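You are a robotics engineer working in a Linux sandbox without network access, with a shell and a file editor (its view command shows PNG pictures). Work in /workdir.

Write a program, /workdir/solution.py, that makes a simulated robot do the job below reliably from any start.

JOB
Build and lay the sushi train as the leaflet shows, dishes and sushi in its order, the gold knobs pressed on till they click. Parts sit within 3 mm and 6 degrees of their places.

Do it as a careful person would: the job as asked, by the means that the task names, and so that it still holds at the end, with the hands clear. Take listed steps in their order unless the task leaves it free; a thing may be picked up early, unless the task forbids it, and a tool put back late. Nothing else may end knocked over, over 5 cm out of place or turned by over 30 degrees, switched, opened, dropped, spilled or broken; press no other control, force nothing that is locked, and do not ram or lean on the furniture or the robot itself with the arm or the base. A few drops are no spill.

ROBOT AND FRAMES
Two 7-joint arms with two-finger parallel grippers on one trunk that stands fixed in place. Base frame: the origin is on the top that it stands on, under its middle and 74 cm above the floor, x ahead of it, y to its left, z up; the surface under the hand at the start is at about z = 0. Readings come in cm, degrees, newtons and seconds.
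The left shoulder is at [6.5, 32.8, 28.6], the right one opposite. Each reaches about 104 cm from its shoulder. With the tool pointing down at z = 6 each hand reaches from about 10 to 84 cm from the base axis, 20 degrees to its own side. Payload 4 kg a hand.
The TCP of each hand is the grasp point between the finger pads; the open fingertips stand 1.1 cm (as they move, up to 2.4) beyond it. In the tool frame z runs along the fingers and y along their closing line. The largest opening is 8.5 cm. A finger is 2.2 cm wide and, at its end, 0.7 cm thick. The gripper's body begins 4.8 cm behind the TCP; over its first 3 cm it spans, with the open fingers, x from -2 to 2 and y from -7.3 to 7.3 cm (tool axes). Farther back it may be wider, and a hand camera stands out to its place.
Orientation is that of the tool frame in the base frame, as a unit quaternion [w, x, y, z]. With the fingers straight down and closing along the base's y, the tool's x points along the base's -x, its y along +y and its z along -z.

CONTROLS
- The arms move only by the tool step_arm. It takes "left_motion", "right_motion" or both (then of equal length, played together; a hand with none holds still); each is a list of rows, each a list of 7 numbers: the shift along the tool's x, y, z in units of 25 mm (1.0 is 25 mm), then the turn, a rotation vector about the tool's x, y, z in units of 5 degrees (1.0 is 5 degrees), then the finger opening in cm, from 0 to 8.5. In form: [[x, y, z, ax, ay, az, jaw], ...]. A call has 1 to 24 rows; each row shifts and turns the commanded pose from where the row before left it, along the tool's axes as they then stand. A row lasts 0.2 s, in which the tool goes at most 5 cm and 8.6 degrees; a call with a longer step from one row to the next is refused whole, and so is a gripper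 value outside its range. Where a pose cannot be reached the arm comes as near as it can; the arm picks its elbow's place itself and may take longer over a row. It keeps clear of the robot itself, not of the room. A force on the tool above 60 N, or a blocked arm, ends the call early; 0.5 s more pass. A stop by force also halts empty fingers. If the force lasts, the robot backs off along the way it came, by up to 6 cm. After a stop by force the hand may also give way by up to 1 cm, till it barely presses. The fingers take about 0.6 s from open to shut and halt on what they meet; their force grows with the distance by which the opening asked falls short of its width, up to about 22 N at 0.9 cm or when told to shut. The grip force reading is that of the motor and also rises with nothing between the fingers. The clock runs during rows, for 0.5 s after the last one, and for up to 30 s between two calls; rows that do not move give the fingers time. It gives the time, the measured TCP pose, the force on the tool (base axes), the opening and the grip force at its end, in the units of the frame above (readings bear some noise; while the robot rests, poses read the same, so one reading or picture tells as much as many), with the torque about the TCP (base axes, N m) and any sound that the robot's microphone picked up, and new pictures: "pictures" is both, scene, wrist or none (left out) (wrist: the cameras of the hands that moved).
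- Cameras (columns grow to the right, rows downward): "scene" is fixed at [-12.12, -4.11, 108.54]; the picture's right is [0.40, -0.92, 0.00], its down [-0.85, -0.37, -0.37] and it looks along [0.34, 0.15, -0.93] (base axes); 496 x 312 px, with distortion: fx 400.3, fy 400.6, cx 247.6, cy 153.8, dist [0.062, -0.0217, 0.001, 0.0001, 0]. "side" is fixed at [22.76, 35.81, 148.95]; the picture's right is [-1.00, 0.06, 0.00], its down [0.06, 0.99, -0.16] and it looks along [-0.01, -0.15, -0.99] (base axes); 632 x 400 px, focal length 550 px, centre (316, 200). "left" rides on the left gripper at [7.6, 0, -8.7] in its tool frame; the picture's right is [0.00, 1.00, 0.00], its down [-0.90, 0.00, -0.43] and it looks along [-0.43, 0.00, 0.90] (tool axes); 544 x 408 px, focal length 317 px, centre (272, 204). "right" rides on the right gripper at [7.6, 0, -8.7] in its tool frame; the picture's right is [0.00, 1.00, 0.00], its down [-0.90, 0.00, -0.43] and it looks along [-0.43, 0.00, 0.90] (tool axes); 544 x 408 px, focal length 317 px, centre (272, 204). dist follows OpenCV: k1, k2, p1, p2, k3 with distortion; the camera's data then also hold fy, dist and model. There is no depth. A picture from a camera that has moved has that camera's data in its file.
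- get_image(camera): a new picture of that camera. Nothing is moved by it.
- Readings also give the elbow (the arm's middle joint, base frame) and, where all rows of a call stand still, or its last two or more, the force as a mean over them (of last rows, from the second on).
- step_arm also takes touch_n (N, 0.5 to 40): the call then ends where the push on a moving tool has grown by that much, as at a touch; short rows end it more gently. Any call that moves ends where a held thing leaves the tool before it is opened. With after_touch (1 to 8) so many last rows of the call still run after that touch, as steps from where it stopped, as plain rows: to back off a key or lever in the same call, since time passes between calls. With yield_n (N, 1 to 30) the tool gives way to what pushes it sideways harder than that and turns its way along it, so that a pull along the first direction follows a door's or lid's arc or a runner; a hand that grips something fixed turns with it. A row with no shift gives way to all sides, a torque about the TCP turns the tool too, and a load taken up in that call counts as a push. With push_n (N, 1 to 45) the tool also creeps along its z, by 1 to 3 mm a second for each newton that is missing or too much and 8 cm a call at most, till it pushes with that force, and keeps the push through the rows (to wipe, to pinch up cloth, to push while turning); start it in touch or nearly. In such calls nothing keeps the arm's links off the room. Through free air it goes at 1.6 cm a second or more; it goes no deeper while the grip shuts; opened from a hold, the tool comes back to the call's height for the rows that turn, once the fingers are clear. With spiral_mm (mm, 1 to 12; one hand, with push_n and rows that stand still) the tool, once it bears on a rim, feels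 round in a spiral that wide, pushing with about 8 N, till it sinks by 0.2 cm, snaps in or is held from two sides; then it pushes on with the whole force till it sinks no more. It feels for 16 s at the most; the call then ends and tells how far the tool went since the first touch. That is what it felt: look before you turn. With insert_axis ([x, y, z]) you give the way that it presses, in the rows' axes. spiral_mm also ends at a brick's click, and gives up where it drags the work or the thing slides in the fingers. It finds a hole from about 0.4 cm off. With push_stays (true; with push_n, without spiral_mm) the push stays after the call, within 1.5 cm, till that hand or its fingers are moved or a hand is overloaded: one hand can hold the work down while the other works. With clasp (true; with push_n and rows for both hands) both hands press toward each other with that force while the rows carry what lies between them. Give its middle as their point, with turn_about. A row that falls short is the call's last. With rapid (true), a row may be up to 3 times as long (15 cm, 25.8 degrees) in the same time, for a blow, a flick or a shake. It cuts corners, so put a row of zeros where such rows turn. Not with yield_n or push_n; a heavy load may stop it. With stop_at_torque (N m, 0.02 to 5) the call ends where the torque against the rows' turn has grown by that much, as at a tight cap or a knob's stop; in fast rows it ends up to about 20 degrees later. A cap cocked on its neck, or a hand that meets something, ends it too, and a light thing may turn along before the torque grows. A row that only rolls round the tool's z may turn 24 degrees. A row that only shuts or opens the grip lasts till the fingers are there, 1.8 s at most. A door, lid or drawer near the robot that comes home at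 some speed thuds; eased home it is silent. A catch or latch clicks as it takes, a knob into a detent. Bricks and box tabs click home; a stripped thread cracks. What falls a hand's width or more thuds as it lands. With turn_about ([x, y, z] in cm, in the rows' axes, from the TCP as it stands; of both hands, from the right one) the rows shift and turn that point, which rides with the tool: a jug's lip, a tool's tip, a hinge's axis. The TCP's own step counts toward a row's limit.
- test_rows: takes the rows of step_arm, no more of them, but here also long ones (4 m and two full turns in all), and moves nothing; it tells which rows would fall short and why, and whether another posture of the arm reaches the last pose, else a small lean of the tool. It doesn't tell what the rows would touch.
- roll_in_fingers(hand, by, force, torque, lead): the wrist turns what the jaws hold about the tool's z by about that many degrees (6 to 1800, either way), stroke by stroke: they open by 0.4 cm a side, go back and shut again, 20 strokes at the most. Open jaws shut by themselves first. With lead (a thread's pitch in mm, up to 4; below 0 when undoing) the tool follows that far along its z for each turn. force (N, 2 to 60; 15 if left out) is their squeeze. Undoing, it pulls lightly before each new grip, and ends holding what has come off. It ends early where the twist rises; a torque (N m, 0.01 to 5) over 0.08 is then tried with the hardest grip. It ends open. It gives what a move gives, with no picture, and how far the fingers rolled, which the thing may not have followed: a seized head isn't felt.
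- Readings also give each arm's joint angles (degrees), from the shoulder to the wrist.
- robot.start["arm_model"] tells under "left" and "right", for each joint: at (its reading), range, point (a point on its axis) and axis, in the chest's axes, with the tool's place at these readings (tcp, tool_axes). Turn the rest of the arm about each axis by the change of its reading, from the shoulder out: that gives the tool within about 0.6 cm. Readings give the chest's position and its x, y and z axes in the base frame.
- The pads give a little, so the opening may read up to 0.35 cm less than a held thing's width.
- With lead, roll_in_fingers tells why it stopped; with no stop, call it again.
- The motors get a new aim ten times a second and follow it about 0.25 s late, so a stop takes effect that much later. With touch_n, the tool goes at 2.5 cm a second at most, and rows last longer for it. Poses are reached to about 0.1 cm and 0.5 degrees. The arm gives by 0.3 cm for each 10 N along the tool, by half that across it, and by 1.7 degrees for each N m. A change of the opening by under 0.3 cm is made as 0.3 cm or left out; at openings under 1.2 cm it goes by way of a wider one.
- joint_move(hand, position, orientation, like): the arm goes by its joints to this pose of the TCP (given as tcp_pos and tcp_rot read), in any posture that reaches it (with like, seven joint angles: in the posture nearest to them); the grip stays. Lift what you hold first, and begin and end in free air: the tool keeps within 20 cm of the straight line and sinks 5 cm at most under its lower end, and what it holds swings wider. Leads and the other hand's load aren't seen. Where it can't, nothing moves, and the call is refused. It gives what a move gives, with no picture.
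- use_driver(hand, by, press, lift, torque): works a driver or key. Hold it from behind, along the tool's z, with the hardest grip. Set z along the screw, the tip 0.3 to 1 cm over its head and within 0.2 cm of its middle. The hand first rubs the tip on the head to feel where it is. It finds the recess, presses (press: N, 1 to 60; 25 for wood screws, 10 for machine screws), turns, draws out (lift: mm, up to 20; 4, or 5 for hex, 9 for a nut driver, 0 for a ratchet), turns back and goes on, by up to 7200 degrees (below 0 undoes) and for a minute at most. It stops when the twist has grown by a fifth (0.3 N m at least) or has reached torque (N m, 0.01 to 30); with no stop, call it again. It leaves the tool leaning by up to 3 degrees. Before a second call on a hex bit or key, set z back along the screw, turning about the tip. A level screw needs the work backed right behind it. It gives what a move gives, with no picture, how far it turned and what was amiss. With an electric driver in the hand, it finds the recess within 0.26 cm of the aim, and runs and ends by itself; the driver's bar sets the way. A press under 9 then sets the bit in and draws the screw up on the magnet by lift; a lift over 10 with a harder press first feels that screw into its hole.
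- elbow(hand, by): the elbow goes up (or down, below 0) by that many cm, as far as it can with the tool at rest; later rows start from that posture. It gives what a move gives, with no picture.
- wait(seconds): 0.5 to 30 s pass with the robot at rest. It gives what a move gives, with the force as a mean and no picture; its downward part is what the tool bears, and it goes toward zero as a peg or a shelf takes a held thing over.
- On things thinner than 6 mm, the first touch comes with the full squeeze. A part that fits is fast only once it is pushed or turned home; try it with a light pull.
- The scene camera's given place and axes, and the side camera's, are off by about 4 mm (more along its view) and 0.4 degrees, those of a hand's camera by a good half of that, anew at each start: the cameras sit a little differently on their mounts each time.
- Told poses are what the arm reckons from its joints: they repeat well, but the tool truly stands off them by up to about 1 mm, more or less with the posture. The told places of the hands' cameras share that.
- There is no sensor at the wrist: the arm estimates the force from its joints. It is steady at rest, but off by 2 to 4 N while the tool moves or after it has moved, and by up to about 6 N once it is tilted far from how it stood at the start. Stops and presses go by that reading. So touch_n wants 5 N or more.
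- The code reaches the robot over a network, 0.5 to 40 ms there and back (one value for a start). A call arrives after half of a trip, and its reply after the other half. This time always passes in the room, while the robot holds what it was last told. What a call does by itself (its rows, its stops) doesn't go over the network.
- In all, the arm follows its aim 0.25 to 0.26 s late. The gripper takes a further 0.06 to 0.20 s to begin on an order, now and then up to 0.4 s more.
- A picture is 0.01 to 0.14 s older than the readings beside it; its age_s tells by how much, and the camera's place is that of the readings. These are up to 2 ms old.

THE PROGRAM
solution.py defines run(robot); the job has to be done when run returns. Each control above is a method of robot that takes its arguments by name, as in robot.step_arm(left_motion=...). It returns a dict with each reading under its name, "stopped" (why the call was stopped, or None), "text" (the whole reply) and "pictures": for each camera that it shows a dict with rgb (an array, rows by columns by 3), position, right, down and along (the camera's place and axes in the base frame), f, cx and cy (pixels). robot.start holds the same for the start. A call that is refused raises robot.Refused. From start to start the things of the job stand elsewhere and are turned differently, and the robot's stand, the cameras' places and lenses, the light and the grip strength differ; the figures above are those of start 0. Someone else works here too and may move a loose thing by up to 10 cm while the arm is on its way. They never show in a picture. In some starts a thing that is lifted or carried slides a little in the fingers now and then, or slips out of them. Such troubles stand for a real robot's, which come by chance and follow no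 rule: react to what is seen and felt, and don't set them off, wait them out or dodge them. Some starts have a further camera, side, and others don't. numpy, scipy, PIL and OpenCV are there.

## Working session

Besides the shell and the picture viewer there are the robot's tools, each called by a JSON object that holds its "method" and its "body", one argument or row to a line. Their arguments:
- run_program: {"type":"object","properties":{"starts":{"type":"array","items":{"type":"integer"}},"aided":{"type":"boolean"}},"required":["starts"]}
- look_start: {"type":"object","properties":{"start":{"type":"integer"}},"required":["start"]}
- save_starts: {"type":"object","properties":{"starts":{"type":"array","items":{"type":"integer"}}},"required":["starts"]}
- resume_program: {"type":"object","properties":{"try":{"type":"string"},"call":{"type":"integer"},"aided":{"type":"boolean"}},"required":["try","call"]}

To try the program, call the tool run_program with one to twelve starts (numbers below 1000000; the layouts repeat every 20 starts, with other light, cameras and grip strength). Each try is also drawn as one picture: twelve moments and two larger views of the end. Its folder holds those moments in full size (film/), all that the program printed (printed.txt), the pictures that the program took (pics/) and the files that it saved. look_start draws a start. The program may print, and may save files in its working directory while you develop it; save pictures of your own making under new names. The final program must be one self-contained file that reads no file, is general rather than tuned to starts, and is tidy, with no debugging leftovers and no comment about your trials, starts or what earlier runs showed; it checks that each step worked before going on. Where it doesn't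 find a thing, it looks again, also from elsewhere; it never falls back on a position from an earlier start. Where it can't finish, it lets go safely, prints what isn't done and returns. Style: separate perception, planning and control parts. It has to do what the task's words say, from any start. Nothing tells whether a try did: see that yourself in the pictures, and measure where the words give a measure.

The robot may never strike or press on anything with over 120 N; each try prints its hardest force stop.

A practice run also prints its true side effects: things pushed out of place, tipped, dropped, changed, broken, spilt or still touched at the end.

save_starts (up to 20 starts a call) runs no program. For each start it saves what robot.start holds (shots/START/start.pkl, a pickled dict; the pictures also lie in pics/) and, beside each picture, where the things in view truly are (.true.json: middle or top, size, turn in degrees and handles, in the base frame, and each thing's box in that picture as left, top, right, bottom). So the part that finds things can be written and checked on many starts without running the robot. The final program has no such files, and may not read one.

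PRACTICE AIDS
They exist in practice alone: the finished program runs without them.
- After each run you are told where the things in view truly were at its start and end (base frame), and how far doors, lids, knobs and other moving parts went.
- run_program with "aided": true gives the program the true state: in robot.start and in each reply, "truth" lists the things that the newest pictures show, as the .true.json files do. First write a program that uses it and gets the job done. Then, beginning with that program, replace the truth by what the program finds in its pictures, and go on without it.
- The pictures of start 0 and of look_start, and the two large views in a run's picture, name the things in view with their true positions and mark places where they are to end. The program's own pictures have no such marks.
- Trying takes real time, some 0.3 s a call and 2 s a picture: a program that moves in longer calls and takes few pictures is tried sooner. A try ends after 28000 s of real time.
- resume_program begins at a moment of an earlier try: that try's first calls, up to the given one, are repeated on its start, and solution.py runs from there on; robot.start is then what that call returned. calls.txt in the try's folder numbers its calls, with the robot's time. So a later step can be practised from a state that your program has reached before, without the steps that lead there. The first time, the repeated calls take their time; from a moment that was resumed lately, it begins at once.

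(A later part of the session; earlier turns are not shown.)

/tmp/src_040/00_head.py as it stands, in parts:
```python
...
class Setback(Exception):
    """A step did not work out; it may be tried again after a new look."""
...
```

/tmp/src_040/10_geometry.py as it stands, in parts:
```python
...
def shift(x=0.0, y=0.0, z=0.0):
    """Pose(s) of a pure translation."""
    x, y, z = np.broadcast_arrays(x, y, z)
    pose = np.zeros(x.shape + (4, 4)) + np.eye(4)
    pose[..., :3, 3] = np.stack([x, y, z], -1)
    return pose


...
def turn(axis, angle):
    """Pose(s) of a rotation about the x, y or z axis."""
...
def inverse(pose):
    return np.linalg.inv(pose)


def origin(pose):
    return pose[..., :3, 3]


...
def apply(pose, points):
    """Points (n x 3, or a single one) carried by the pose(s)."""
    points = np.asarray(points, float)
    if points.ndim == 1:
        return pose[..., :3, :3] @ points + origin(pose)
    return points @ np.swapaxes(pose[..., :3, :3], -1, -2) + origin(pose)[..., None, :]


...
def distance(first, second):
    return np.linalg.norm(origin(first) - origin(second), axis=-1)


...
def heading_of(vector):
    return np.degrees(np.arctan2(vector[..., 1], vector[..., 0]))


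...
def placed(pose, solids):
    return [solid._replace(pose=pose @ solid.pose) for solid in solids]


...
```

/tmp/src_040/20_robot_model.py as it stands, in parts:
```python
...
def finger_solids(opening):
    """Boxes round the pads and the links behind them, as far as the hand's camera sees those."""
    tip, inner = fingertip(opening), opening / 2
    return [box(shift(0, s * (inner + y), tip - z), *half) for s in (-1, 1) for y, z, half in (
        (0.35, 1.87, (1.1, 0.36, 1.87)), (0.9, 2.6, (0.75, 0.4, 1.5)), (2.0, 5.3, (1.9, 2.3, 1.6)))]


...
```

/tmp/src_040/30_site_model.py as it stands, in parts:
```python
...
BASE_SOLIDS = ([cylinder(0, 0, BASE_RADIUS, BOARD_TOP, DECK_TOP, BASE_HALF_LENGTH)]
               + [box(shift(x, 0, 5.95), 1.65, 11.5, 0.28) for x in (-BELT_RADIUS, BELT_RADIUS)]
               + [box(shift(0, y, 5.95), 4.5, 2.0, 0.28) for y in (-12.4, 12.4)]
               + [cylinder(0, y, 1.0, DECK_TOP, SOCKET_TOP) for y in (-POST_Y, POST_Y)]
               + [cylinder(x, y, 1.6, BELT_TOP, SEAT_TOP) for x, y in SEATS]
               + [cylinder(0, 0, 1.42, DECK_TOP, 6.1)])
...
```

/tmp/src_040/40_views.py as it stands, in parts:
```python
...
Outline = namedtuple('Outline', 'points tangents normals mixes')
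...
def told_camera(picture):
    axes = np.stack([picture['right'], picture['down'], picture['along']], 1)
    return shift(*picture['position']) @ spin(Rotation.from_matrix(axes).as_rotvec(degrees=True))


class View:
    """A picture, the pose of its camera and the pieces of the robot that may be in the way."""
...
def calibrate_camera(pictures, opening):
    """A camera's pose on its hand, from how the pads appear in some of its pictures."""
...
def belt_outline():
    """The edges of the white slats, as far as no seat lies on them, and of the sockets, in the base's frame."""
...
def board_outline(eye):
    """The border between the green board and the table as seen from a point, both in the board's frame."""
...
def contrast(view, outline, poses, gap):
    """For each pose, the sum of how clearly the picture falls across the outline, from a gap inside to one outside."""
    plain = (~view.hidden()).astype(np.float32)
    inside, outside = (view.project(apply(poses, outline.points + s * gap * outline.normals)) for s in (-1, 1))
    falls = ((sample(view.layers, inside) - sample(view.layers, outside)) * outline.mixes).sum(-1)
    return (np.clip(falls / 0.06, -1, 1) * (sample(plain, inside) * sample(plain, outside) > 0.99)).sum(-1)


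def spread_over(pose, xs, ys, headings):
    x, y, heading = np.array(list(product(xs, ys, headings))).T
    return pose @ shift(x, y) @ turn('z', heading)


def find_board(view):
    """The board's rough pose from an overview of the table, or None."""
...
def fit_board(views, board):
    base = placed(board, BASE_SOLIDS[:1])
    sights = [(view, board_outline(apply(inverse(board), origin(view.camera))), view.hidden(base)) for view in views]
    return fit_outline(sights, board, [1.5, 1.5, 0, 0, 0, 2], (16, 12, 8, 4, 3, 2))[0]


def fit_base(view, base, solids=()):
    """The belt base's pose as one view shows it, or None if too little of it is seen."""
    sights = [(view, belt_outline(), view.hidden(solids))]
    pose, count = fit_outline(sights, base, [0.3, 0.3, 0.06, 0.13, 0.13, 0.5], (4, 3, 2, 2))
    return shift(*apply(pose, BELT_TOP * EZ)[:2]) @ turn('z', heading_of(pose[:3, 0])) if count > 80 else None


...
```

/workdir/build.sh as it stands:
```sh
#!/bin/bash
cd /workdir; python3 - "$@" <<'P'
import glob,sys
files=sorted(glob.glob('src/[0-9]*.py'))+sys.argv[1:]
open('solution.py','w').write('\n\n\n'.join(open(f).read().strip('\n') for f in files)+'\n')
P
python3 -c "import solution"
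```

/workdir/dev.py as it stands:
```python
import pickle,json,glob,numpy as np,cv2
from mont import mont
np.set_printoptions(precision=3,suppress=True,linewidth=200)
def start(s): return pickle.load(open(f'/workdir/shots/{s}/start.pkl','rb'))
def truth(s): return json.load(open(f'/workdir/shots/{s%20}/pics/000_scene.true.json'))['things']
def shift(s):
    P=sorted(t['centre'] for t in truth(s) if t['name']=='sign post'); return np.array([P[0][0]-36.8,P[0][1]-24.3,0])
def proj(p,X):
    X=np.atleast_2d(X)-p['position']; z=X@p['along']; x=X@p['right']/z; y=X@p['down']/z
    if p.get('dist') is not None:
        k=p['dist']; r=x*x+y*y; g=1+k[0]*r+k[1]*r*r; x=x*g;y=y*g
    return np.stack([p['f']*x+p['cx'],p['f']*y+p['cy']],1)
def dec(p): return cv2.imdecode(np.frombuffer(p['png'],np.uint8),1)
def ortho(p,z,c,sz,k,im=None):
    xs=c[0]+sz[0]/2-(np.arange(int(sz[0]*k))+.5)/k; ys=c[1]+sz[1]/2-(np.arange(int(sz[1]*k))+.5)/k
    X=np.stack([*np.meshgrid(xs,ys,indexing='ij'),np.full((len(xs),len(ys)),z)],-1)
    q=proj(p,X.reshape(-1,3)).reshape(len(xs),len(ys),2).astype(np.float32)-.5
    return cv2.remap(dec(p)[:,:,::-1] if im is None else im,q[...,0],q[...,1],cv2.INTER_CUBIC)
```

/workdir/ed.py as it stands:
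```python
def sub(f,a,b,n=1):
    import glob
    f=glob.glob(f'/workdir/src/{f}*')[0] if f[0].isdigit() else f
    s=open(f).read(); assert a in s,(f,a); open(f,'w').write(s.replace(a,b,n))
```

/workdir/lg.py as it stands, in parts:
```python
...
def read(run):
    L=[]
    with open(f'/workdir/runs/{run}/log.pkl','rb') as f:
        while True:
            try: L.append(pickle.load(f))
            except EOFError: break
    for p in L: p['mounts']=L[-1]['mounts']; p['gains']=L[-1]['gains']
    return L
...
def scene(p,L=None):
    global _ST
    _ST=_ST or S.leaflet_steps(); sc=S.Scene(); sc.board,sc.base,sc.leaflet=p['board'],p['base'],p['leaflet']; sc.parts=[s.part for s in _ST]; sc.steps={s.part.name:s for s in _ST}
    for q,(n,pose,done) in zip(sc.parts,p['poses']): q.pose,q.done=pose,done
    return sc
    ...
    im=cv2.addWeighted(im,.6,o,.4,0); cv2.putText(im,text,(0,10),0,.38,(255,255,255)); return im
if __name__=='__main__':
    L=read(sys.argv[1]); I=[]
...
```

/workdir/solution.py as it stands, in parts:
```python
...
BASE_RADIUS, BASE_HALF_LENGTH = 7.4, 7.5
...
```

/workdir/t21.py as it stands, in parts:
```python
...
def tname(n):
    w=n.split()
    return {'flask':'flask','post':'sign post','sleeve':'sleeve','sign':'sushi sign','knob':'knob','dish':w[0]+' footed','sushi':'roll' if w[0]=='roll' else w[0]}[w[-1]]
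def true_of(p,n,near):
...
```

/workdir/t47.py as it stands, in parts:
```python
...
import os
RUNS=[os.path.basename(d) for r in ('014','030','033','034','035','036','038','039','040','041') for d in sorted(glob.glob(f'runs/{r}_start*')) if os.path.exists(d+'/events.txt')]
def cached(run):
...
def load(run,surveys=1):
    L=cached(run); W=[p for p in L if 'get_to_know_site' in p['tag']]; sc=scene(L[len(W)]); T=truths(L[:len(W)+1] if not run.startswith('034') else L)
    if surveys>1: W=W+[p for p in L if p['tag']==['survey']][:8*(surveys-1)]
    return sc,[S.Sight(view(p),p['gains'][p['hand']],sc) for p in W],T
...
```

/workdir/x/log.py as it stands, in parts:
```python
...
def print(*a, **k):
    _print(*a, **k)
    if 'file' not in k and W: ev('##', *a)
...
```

View /workdir/runs/040_start1009/film.png

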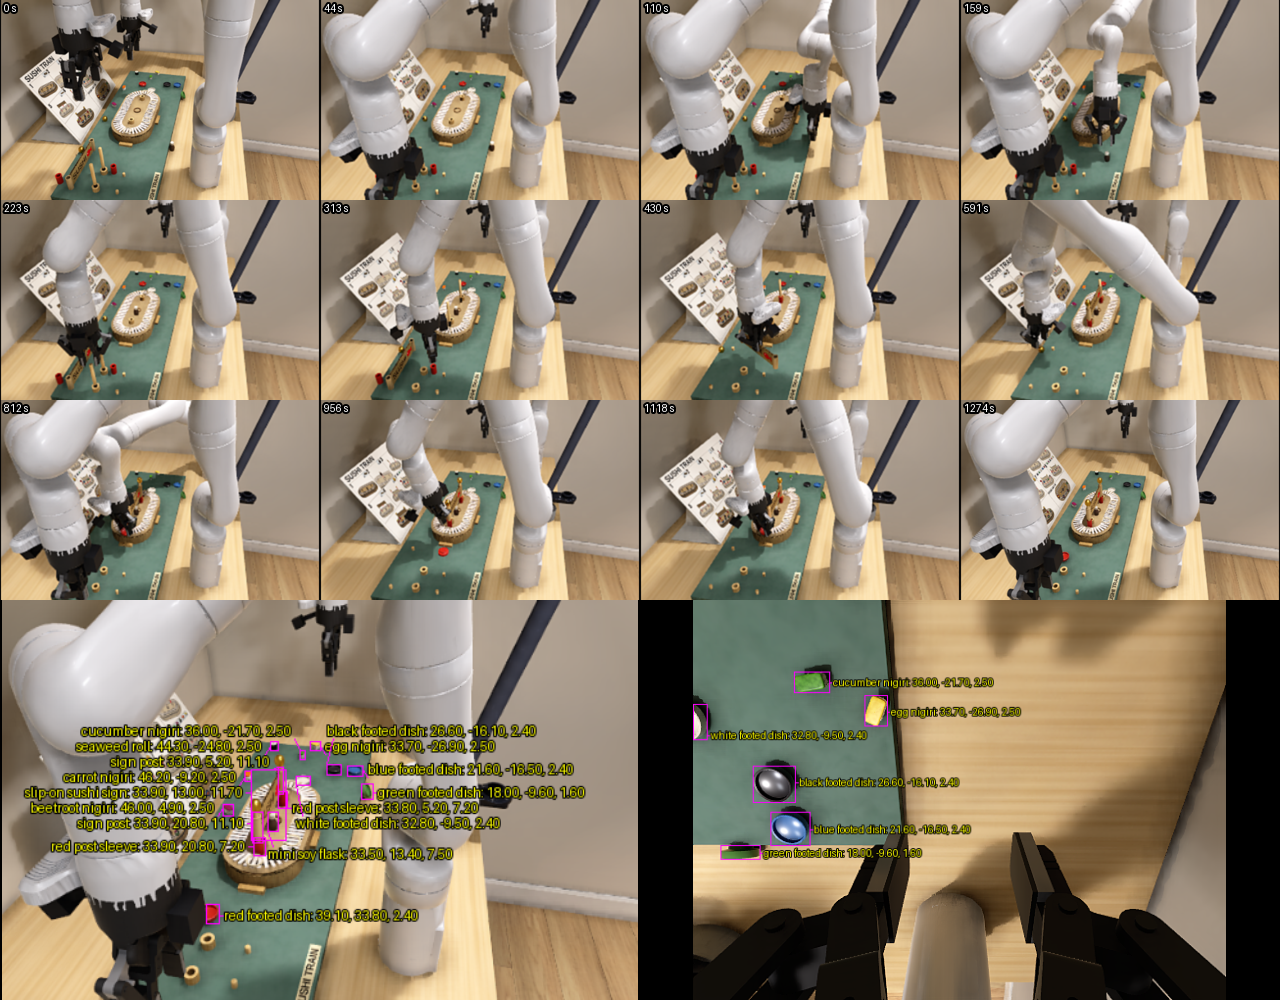

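```bash
cd /workdir && export OMP_NUM_THREADS=1 OPENBLAS_NUM_THREADS=1 && cat runs/040_start1009/pics/008_right.json | head -c 900; echo; cat x/surv.py; cat > t64.py <<'E'
from lg import *
import json,glob,os
def pic(f):
    p=json.load(open(f.replace('.png','.json'))); p['rgb']=cv2.imread(f)[...,::-1].copy(); return p
run=sys.argv[1]; F=sorted(glob.glob(f'runs/{run}/pics/*.png'))
for f in F:
    if 'scene' in f or 'side' in f:
        p=pic(f); b=S.find_board(S.View(p,S.told_camera(p),S.TRUNK+S.MOUNTS)); print(os.path.basename(f),None if b is None else (S.origin(b),S.heading_of(b[:3,0])))
E
python3 t64.py 040_start1009
```

```text
{"position": [46.87, -18.15, 30.46], "right": [0.3422, -0.9396, 0.0004], "down": [-0.9254, -0.337, 0.1731], "along": [-0.1625, -0.0596, -0.9849], "f": 316.7, "cx": 272.0, "cy": 204.0, "age_s": 0.033}
def run(robot):
    scene, steps = Scene(), leaflet_steps()
    scene.parts = [step.part for step in steps]
    worker = Worker(robot, scene)
    worker.get_to_know_site()
    worker.eyes.sights = []
    for targets in SURVEYS[1:]:
        for shot in worker.survey(HANDS[::-1]):
            pass
    for part in scene.parts:
        if part.kind in (FLASK, ROLL, SIGN) and part.pose is not None:
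            CUR[0] = part.name
            try:
                worker.inspect(part)
            except Setback as e:
                print(part.name, e)
000_scene.png (array([33.5, 13.5,  0. ]), np.float64(0.0))
000_side.png (array([34., 11.,  0.]), np.float64(0.0))
002_scene.png (array([33.5, 13.5,  0. ]), np.float64(1.0))
003_scene.png (array([33.5, 14.5,  0. ]), np.float64(1.0))
```

```bash
cd /workdir && export OMP_NUM_THREADS=1 OPENBLAS_NUM_THREADS=1 && cat > t64.py <<'E'
"""Board and base location from the saved pictures of any try."""
from lg import *
import json,glob,os
def pic(f):
    p=json.load(open(f.replace('.png','.json'))); p['rgb']=cv2.imread(f)[...,::-1].copy(); return p
def true_board(n):
    T=[t for f in glob.glob(f'shots/{n%20}/**/*.true.json',recursive=True) for t in (lambda d:d if isinstance(d,list) else d.get('things',d))(json.load(open(f))) if 'sign post' in t['name']]
    c=np.array([t['centre'] if 'centre' in t else t['middle'] for t in T]); return S.shift(c[:,0].mean()-3,c[:,1].max()-34.5)
def survey(run):
    F=[f for f in sorted(glob.glob(f'runs/{run}/pics/*.png')) if 'left' in f or 'right' in f][:10]; V=[]
    for h in S.HANDS:
        P=[pic(f) for f in F if h in os.path.basename(f)]; mount=S.calibrate_camera(P,8.53)
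        for p in P:
            tool=S.told_camera(p)@S.inverse(S.CAMERA_MOUNT); V.append(S.View(p,tool@mount,S.placed(tool,S.finger_solids(8.53))+S.TRUNK+S.MOUNTS))
    return V
def err(b,t): return np.r_[(S.origin(b)-S.origin(t))[:2],S.heading_of(b[:3,0])].round(2)
if __name__=='__main__':
    V=survey('040_start1009'); b=S.fit_board(V,S.shift(33.5,13.5)); print('1009 board',err(b,true_board(9)),[err(x,true_board(9))[1] for x in (S.fit_base(v,b) for v in V) if x is not None])
    E=[]
    for d in sorted(glob.glob('runs/0[34]*_start*')):
        f=d+'/pics/000_scene.png'
        if not os.path.exists(f) or d[5:8] in('037','039','031','032'): continue
        p=pic(f); b=S.find_board(S.View(p,S.told_camera(p),S.TRUNK+S.MOUNTS)); n=int(d.split('start')[1])
        if b is None: print(d,'none'); continue
        E.append(err(b,true_board(n)))
        if np.abs(E[-1][:2]).max()>1.4: print(d,E[-1])
    print(len(E),np.percentile(np.abs(E),[50,90,100],axis=0))
E
python3 t64.py
```

```text
1009 board [ 0.06  1.74 -0.02] [np.float64(2.1), np.float64(2.09), np.float64(1.65), np.float64(2.08)]
runs/033_start111 [-0.8  1.5  0. ]
runs/033_start114 [ 0.2 -1.5  0. ]
runs/033_start118 [ 0.23  1.57 -0.  ]
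runs/035_start130 [0.7 4.  0. ]
runs/035_start136 [-0.3  2.   0. ]
runs/038_start151 [-0.8  1.5  0. ]
runs/040_start1007 [-0.3 -1.5  0. ]
runs/040_start1009 [-0.3  2.5  0. ]
76 [[0.3  0.5  0.  ]
 [0.8  1.25 1.  ]
 [1.3  4.   1.  ]]
```

```bash
cd /workdir && export OMP_NUM_THREADS=1 OPENBLAS_NUM_THREADS=1 && python3 - <<'E'
from ed import sub
sub('40','''def find_board(view):
    """The board's rough pose from an overview of the table, or None."""
    pose = shift(35, 0)
    for step, count in ((2.0, 12), (0.5, 4)):
        steps = step * np.arange(-count, count + 1)
        poses = spread_over(pose, steps[np.abs(steps) < 17], steps, 2 * steps[np.abs(steps) < 11])
        outline = board_outline(apply(inverse(pose), origin(view.camera)))
        scores = contrast(view, Outline(*(field[::2] for field in outline)), poses, 0.5 + step / 2)
        pose = poses[scores.argmax()]
    return pose if scores.max() > 25 else None


def fit_board(views, board):
    base = placed(board, BASE_SOLIDS[:1])
''','''def seek_board(views, pose, step, reaches):
    """The board's pose that the views show best, of a grid that reaches so far in x, y and heading; and its score."""
    xs, ys, headings = (np.arange(-reach, reach + size / 2, size) for reach, size in zip(reaches, (step, step, 2 * step)))
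    poses, scores = spread_over(pose, xs, ys, headings), 0
    for view in views:
        outline = board_outline(apply(inverse(pose), origin(view.camera)))
        scores += contrast(view, Outline(*(field[::2] for field in outline)), poses, 0.5 + step / 2)
    return poses[scores.argmax()], scores.max()


def find_board(view):
    """The board's rough pose from an overview of the table, or None."""
    pose, _ = seek_board([view], shift(35, 0), 2.0, (16, 24, 20))
    pose, score = seek_board([view], pose, 0.5, (2, 2, 4))
    return pose if score > 25 else None


def fit_board(views, board):
    """The board's exact pose from near views, given a rough one."""
    board, _ = seek_board(views, board, 1.0, (4, 9, 4))
    base = placed(board, BASE_SOLIDS[:1])
''')
sub('40','''def find_leaflet(views, board):''','''def find_base(views, board):
    """The belt base's pose from some views; it stands on the middle of the board, and its slats all look alike."""
    poses = spread_over(board, np.arange(-0.6, 0.7, 0.3), np.arange(-4, 4.1, 0.15), [0])
    rough = poses[sum(contrast(view, belt_outline(), poses, 0.2) for view in views).argmax()]
    bases = [base for base in (fit_base(view, rough) for view in views) if base is not None]
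    if not bases or distance(np.median(bases, 0), board) > 0.6:
        raise Setback('the belt base is not seen on the middle of the board')
    return min(bases, key=lambda base: distance(base, np.mean(bases, 0)))


def find_leaflet(views, board):''')
sub('55','''        bases = [base for base in (fit_base(view, scene.base) for view in views) if base is not None]
        if not bases:
            raise Setback('the belt base is not seen')
        scene.base = min(bases, key=lambda base: distance(base, np.mean(bases, 0)))
''','''        scene.base = find_base(views, scene.board)
''')
E
./build.sh; cat > t65.py <<'E'
from t64 import *
from multiprocessing import Pool
def one(run):
    n=int(run.split('start')[1]); T=true_board(n); R=np.random.default_rng(n)
    try: V=survey(run)
    except Exception as e: return run,repr(e)
    out=[]; t=time.time()
    for k in range(2):
        st=T@S.shift(R.uniform(-3,3),R.uniform(-7,7))@S.turn('z',R.uniform(-3,3))
        b=S.fit_board(V,st)
        try: out.append(np.r_[err(b,T),err(S.find_base(V,b),T)])
        except S.Setback as e: return run,f'{e} {err(b,T)}'
    t=(time.time()-t)/2
    poses=T@S.shift(0,np.arange(-4,4.1,.05)); sc=sum(S.contrast(v,S.belt_outline(),poses,.2) for v in V); ys=np.abs(np.arange(-4,4.1,.05))
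    return run,np.c_[out,[sc[ys>.6].max()/sc[ys<.4].max()]*2,[t]*2]
if __name__=='__main__':
    cv2.setNumThreads(0); E=[]
    with Pool(2) as P:
        for run,o in P.imap(one,[os.path.basename(d) for r in ('033','034','035','036','038','040') for d in sorted(glob.glob(f'runs/{r}_start*'))]):
            if isinstance(o,str) or np.abs(o[:,[0,1,3,4]]).max()>.3: print(run,o)
            if not isinstance(o,str): E+=list(o)
    print(len(E)); print(np.percentile(np.abs(E),[50,90,100],axis=0).round(2))
E
timeout 560 python3 t65.py
```

```text
144
[[0.07 0.08 0.06 0.05 0.06 0.07 0.49 1.14]
 [0.16 0.2  0.15 0.12 0.14 0.26 0.54 1.24]
 [0.27 0.27 0.37 0.16 0.25 0.5  0.55 1.45]]
```

```bash
cd /workdir && export OMP_NUM_THREADS=1 OPENBLAS_NUM_THREADS=1 && python3 - <<'E'
from t64 import *
D=[];J=[]
for d in sorted(glob.glob('runs/03[568]_start*')):
    if d.endswith('036_start123'): continue
    L=[p for p in read(os.path.basename(d)) if 'get_to_know_site' not in p['tag']][1:]
    B=np.array([S.origin(p['base']) for p in L]); D.append([np.linalg.norm(B-B[0],axis=1).max(),np.linalg.norm(B-S.origin(L[0]['board']),axis=1).max(),np.linalg.norm(np.diff(B,axis=0),axis=1).max()])
print(np.percentile(D,[50,90,100],axis=0).round(2))
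E
awk 'length>120' solution.py
```

```text
[[0.12 0.18 0.12]
 [0.17 0.26 0.19]
 [0.21 0.35 0.23]]
    xs, ys, headings = (np.arange(-reach, reach + size / 2, size) for reach, size in zip(reaches, (step, step, 2 * step)))
```

```bash
cd /workdir && export OMP_NUM_THREADS=1 OPENBLAS_NUM_THREADS=1 && python3 - <<'E'
from ed import sub
sub('40','''    xs, ys, headings = (np.arange(-reach, reach + size / 2, size) for reach, size in zip(reaches, (step, step, 2 * step)))
    poses, scores = spread_over(pose, xs, ys, headings), 0
''','''    grid = (np.arange(-reach, reach + size / 2, size) for reach, size in zip(reaches, (step, step, 2 * step)))
    poses, scores = spread_over(pose, *grid), 0
''')
sub('40','distance(np.median(bases, 0), board) > 0.6:','distance(np.median(bases, 0), board) > BASE_PLAY:')
sub('30','BASE_RADIUS, BASE_HALF_LENGTH = 7.4, 7.5','BASE_RADIUS, BASE_HALF_LENGTH, BASE_PLAY = 7.4, 7.5, 0.65')
sub('55','''        if base is not None:
            self.scene.base = base
''','''        if base is not None and distance(base, self.scene.board) < BASE_PLAY:
            self.scene.base = base
''')
E
./build.sh && awk 'length>120' solution.py; python3 - <<'E'
from t64 import *
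import resource
V=survey('040_start1009'); b=S.fit_board(V,S.shift(33.5,13.5)); print(err(b,true_board(9)),err(S.find_base(V,b),true_board(9)))
for r,n in (('040_start1009',9),('035_start130',10),('040_start1000',0)):
    p=pic(f'runs/{r}/pics/000_scene.png'); print(err(S.find_board(S.View(p,S.told_camera(p),S.TRUNK+S.MOUNTS)),true_board(n)))
print(resource.getrusage(0).ru_maxrss//1024,'MB')
E
timeout 200 python3 fake.py 9; cat src/10_geometry.py | sed -n 1,70p
```

```text
[ 0.06 -0.09 -0.03] [0.01 0.07 0.05]
[-0.3  2.5  0. ]
[0.7 4.  0. ]
[ 0.7 -0.5  1. ]
216 MB
9 cpu33 clock728 left slee:l10>10 left knob:l10>10 red dish:r10>10 blue dish:r10>10 green dis:l18>30@[-11. -19.] green dis:r10>10 black dis:r10>10
# ======================================================================================
# Geometry
# ======================================================================================

EX, EY, EZ = np.eye(3)


def unit(vector):
    vector = np.asarray(vector, float)
    return vector / np.maximum(np.linalg.norm(vector, axis=-1, keepdims=True), 1e-12)


def shift(x=0.0, y=0.0, z=0.0):
    """Pose(s) of a pure translation."""
    x, y, z = np.broadcast_arrays(x, y, z)
    pose = np.zeros(x.shape + (4, 4)) + np.eye(4)
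    pose[..., :3, 3] = np.stack([x, y, z], -1)
    return pose


def spin(vector):
    """Pose(s) of a pure rotation by a rotation vector."""
    vector = np.asarray(vector, float)
    pose = np.zeros(vector.shape[:-1] + (4, 4)) + np.eye(4)
    matrices = Rotation.from_rotvec(np.radians(vector.reshape(-1, 3))).as_matrix()
    pose[..., :3, :3] = matrices.reshape(vector.shape[:-1] + (3, 3))
    return pose


def turn(axis, angle):
    """Pose(s) of a rotation about the x, y or z axis."""
    angle = np.radians(angle)
    i, j = {'x': (1, 2), 'y': (2, 0), 'z': (0, 1)}[axis]
    pose = np.zeros(np.shape(angle) + (4, 4)) + np.eye(4)
    pose[..., i, i] = pose[..., j, j] = np.cos(angle)
    pose[..., j, i], pose[..., i, j] = np.sin(angle), -np.sin(angle)
    return pose


def inverse(pose):
    return np.linalg.inv(pose)


def origin(pose):
    return pose[..., :3, 3]


def moved_to(pose, point):
    pose = pose.copy()
    pose[..., :3, 3] = point
    return pose


def raised(pose, height):
    return shift(z=height) @ pose


def apply(pose, points):
    """Points (n x 3, or a single one) carried by the pose(s)."""
    points = np.asarray(points, float)
    if points.ndim == 1:
        return pose[..., :3, :3] @ points + origin(pose)
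    return points @ np.swapaxes(pose[..., :3, :3], -1, -2) + origin(pose)[..., None, :]


def rotation_between(start, end):
    """Rotation vector, in the axes of start, that turns start into end."""
    return np.degrees(Rotation.from_matrix(start[:3, :3].T @ end[:3, :3]).as_rotvec())
```

```bash
cd /workdir && ./build.sh && rm -rf /tmp/src_041 && cp -r src /tmp/src_041
```

```text
(no output)
```

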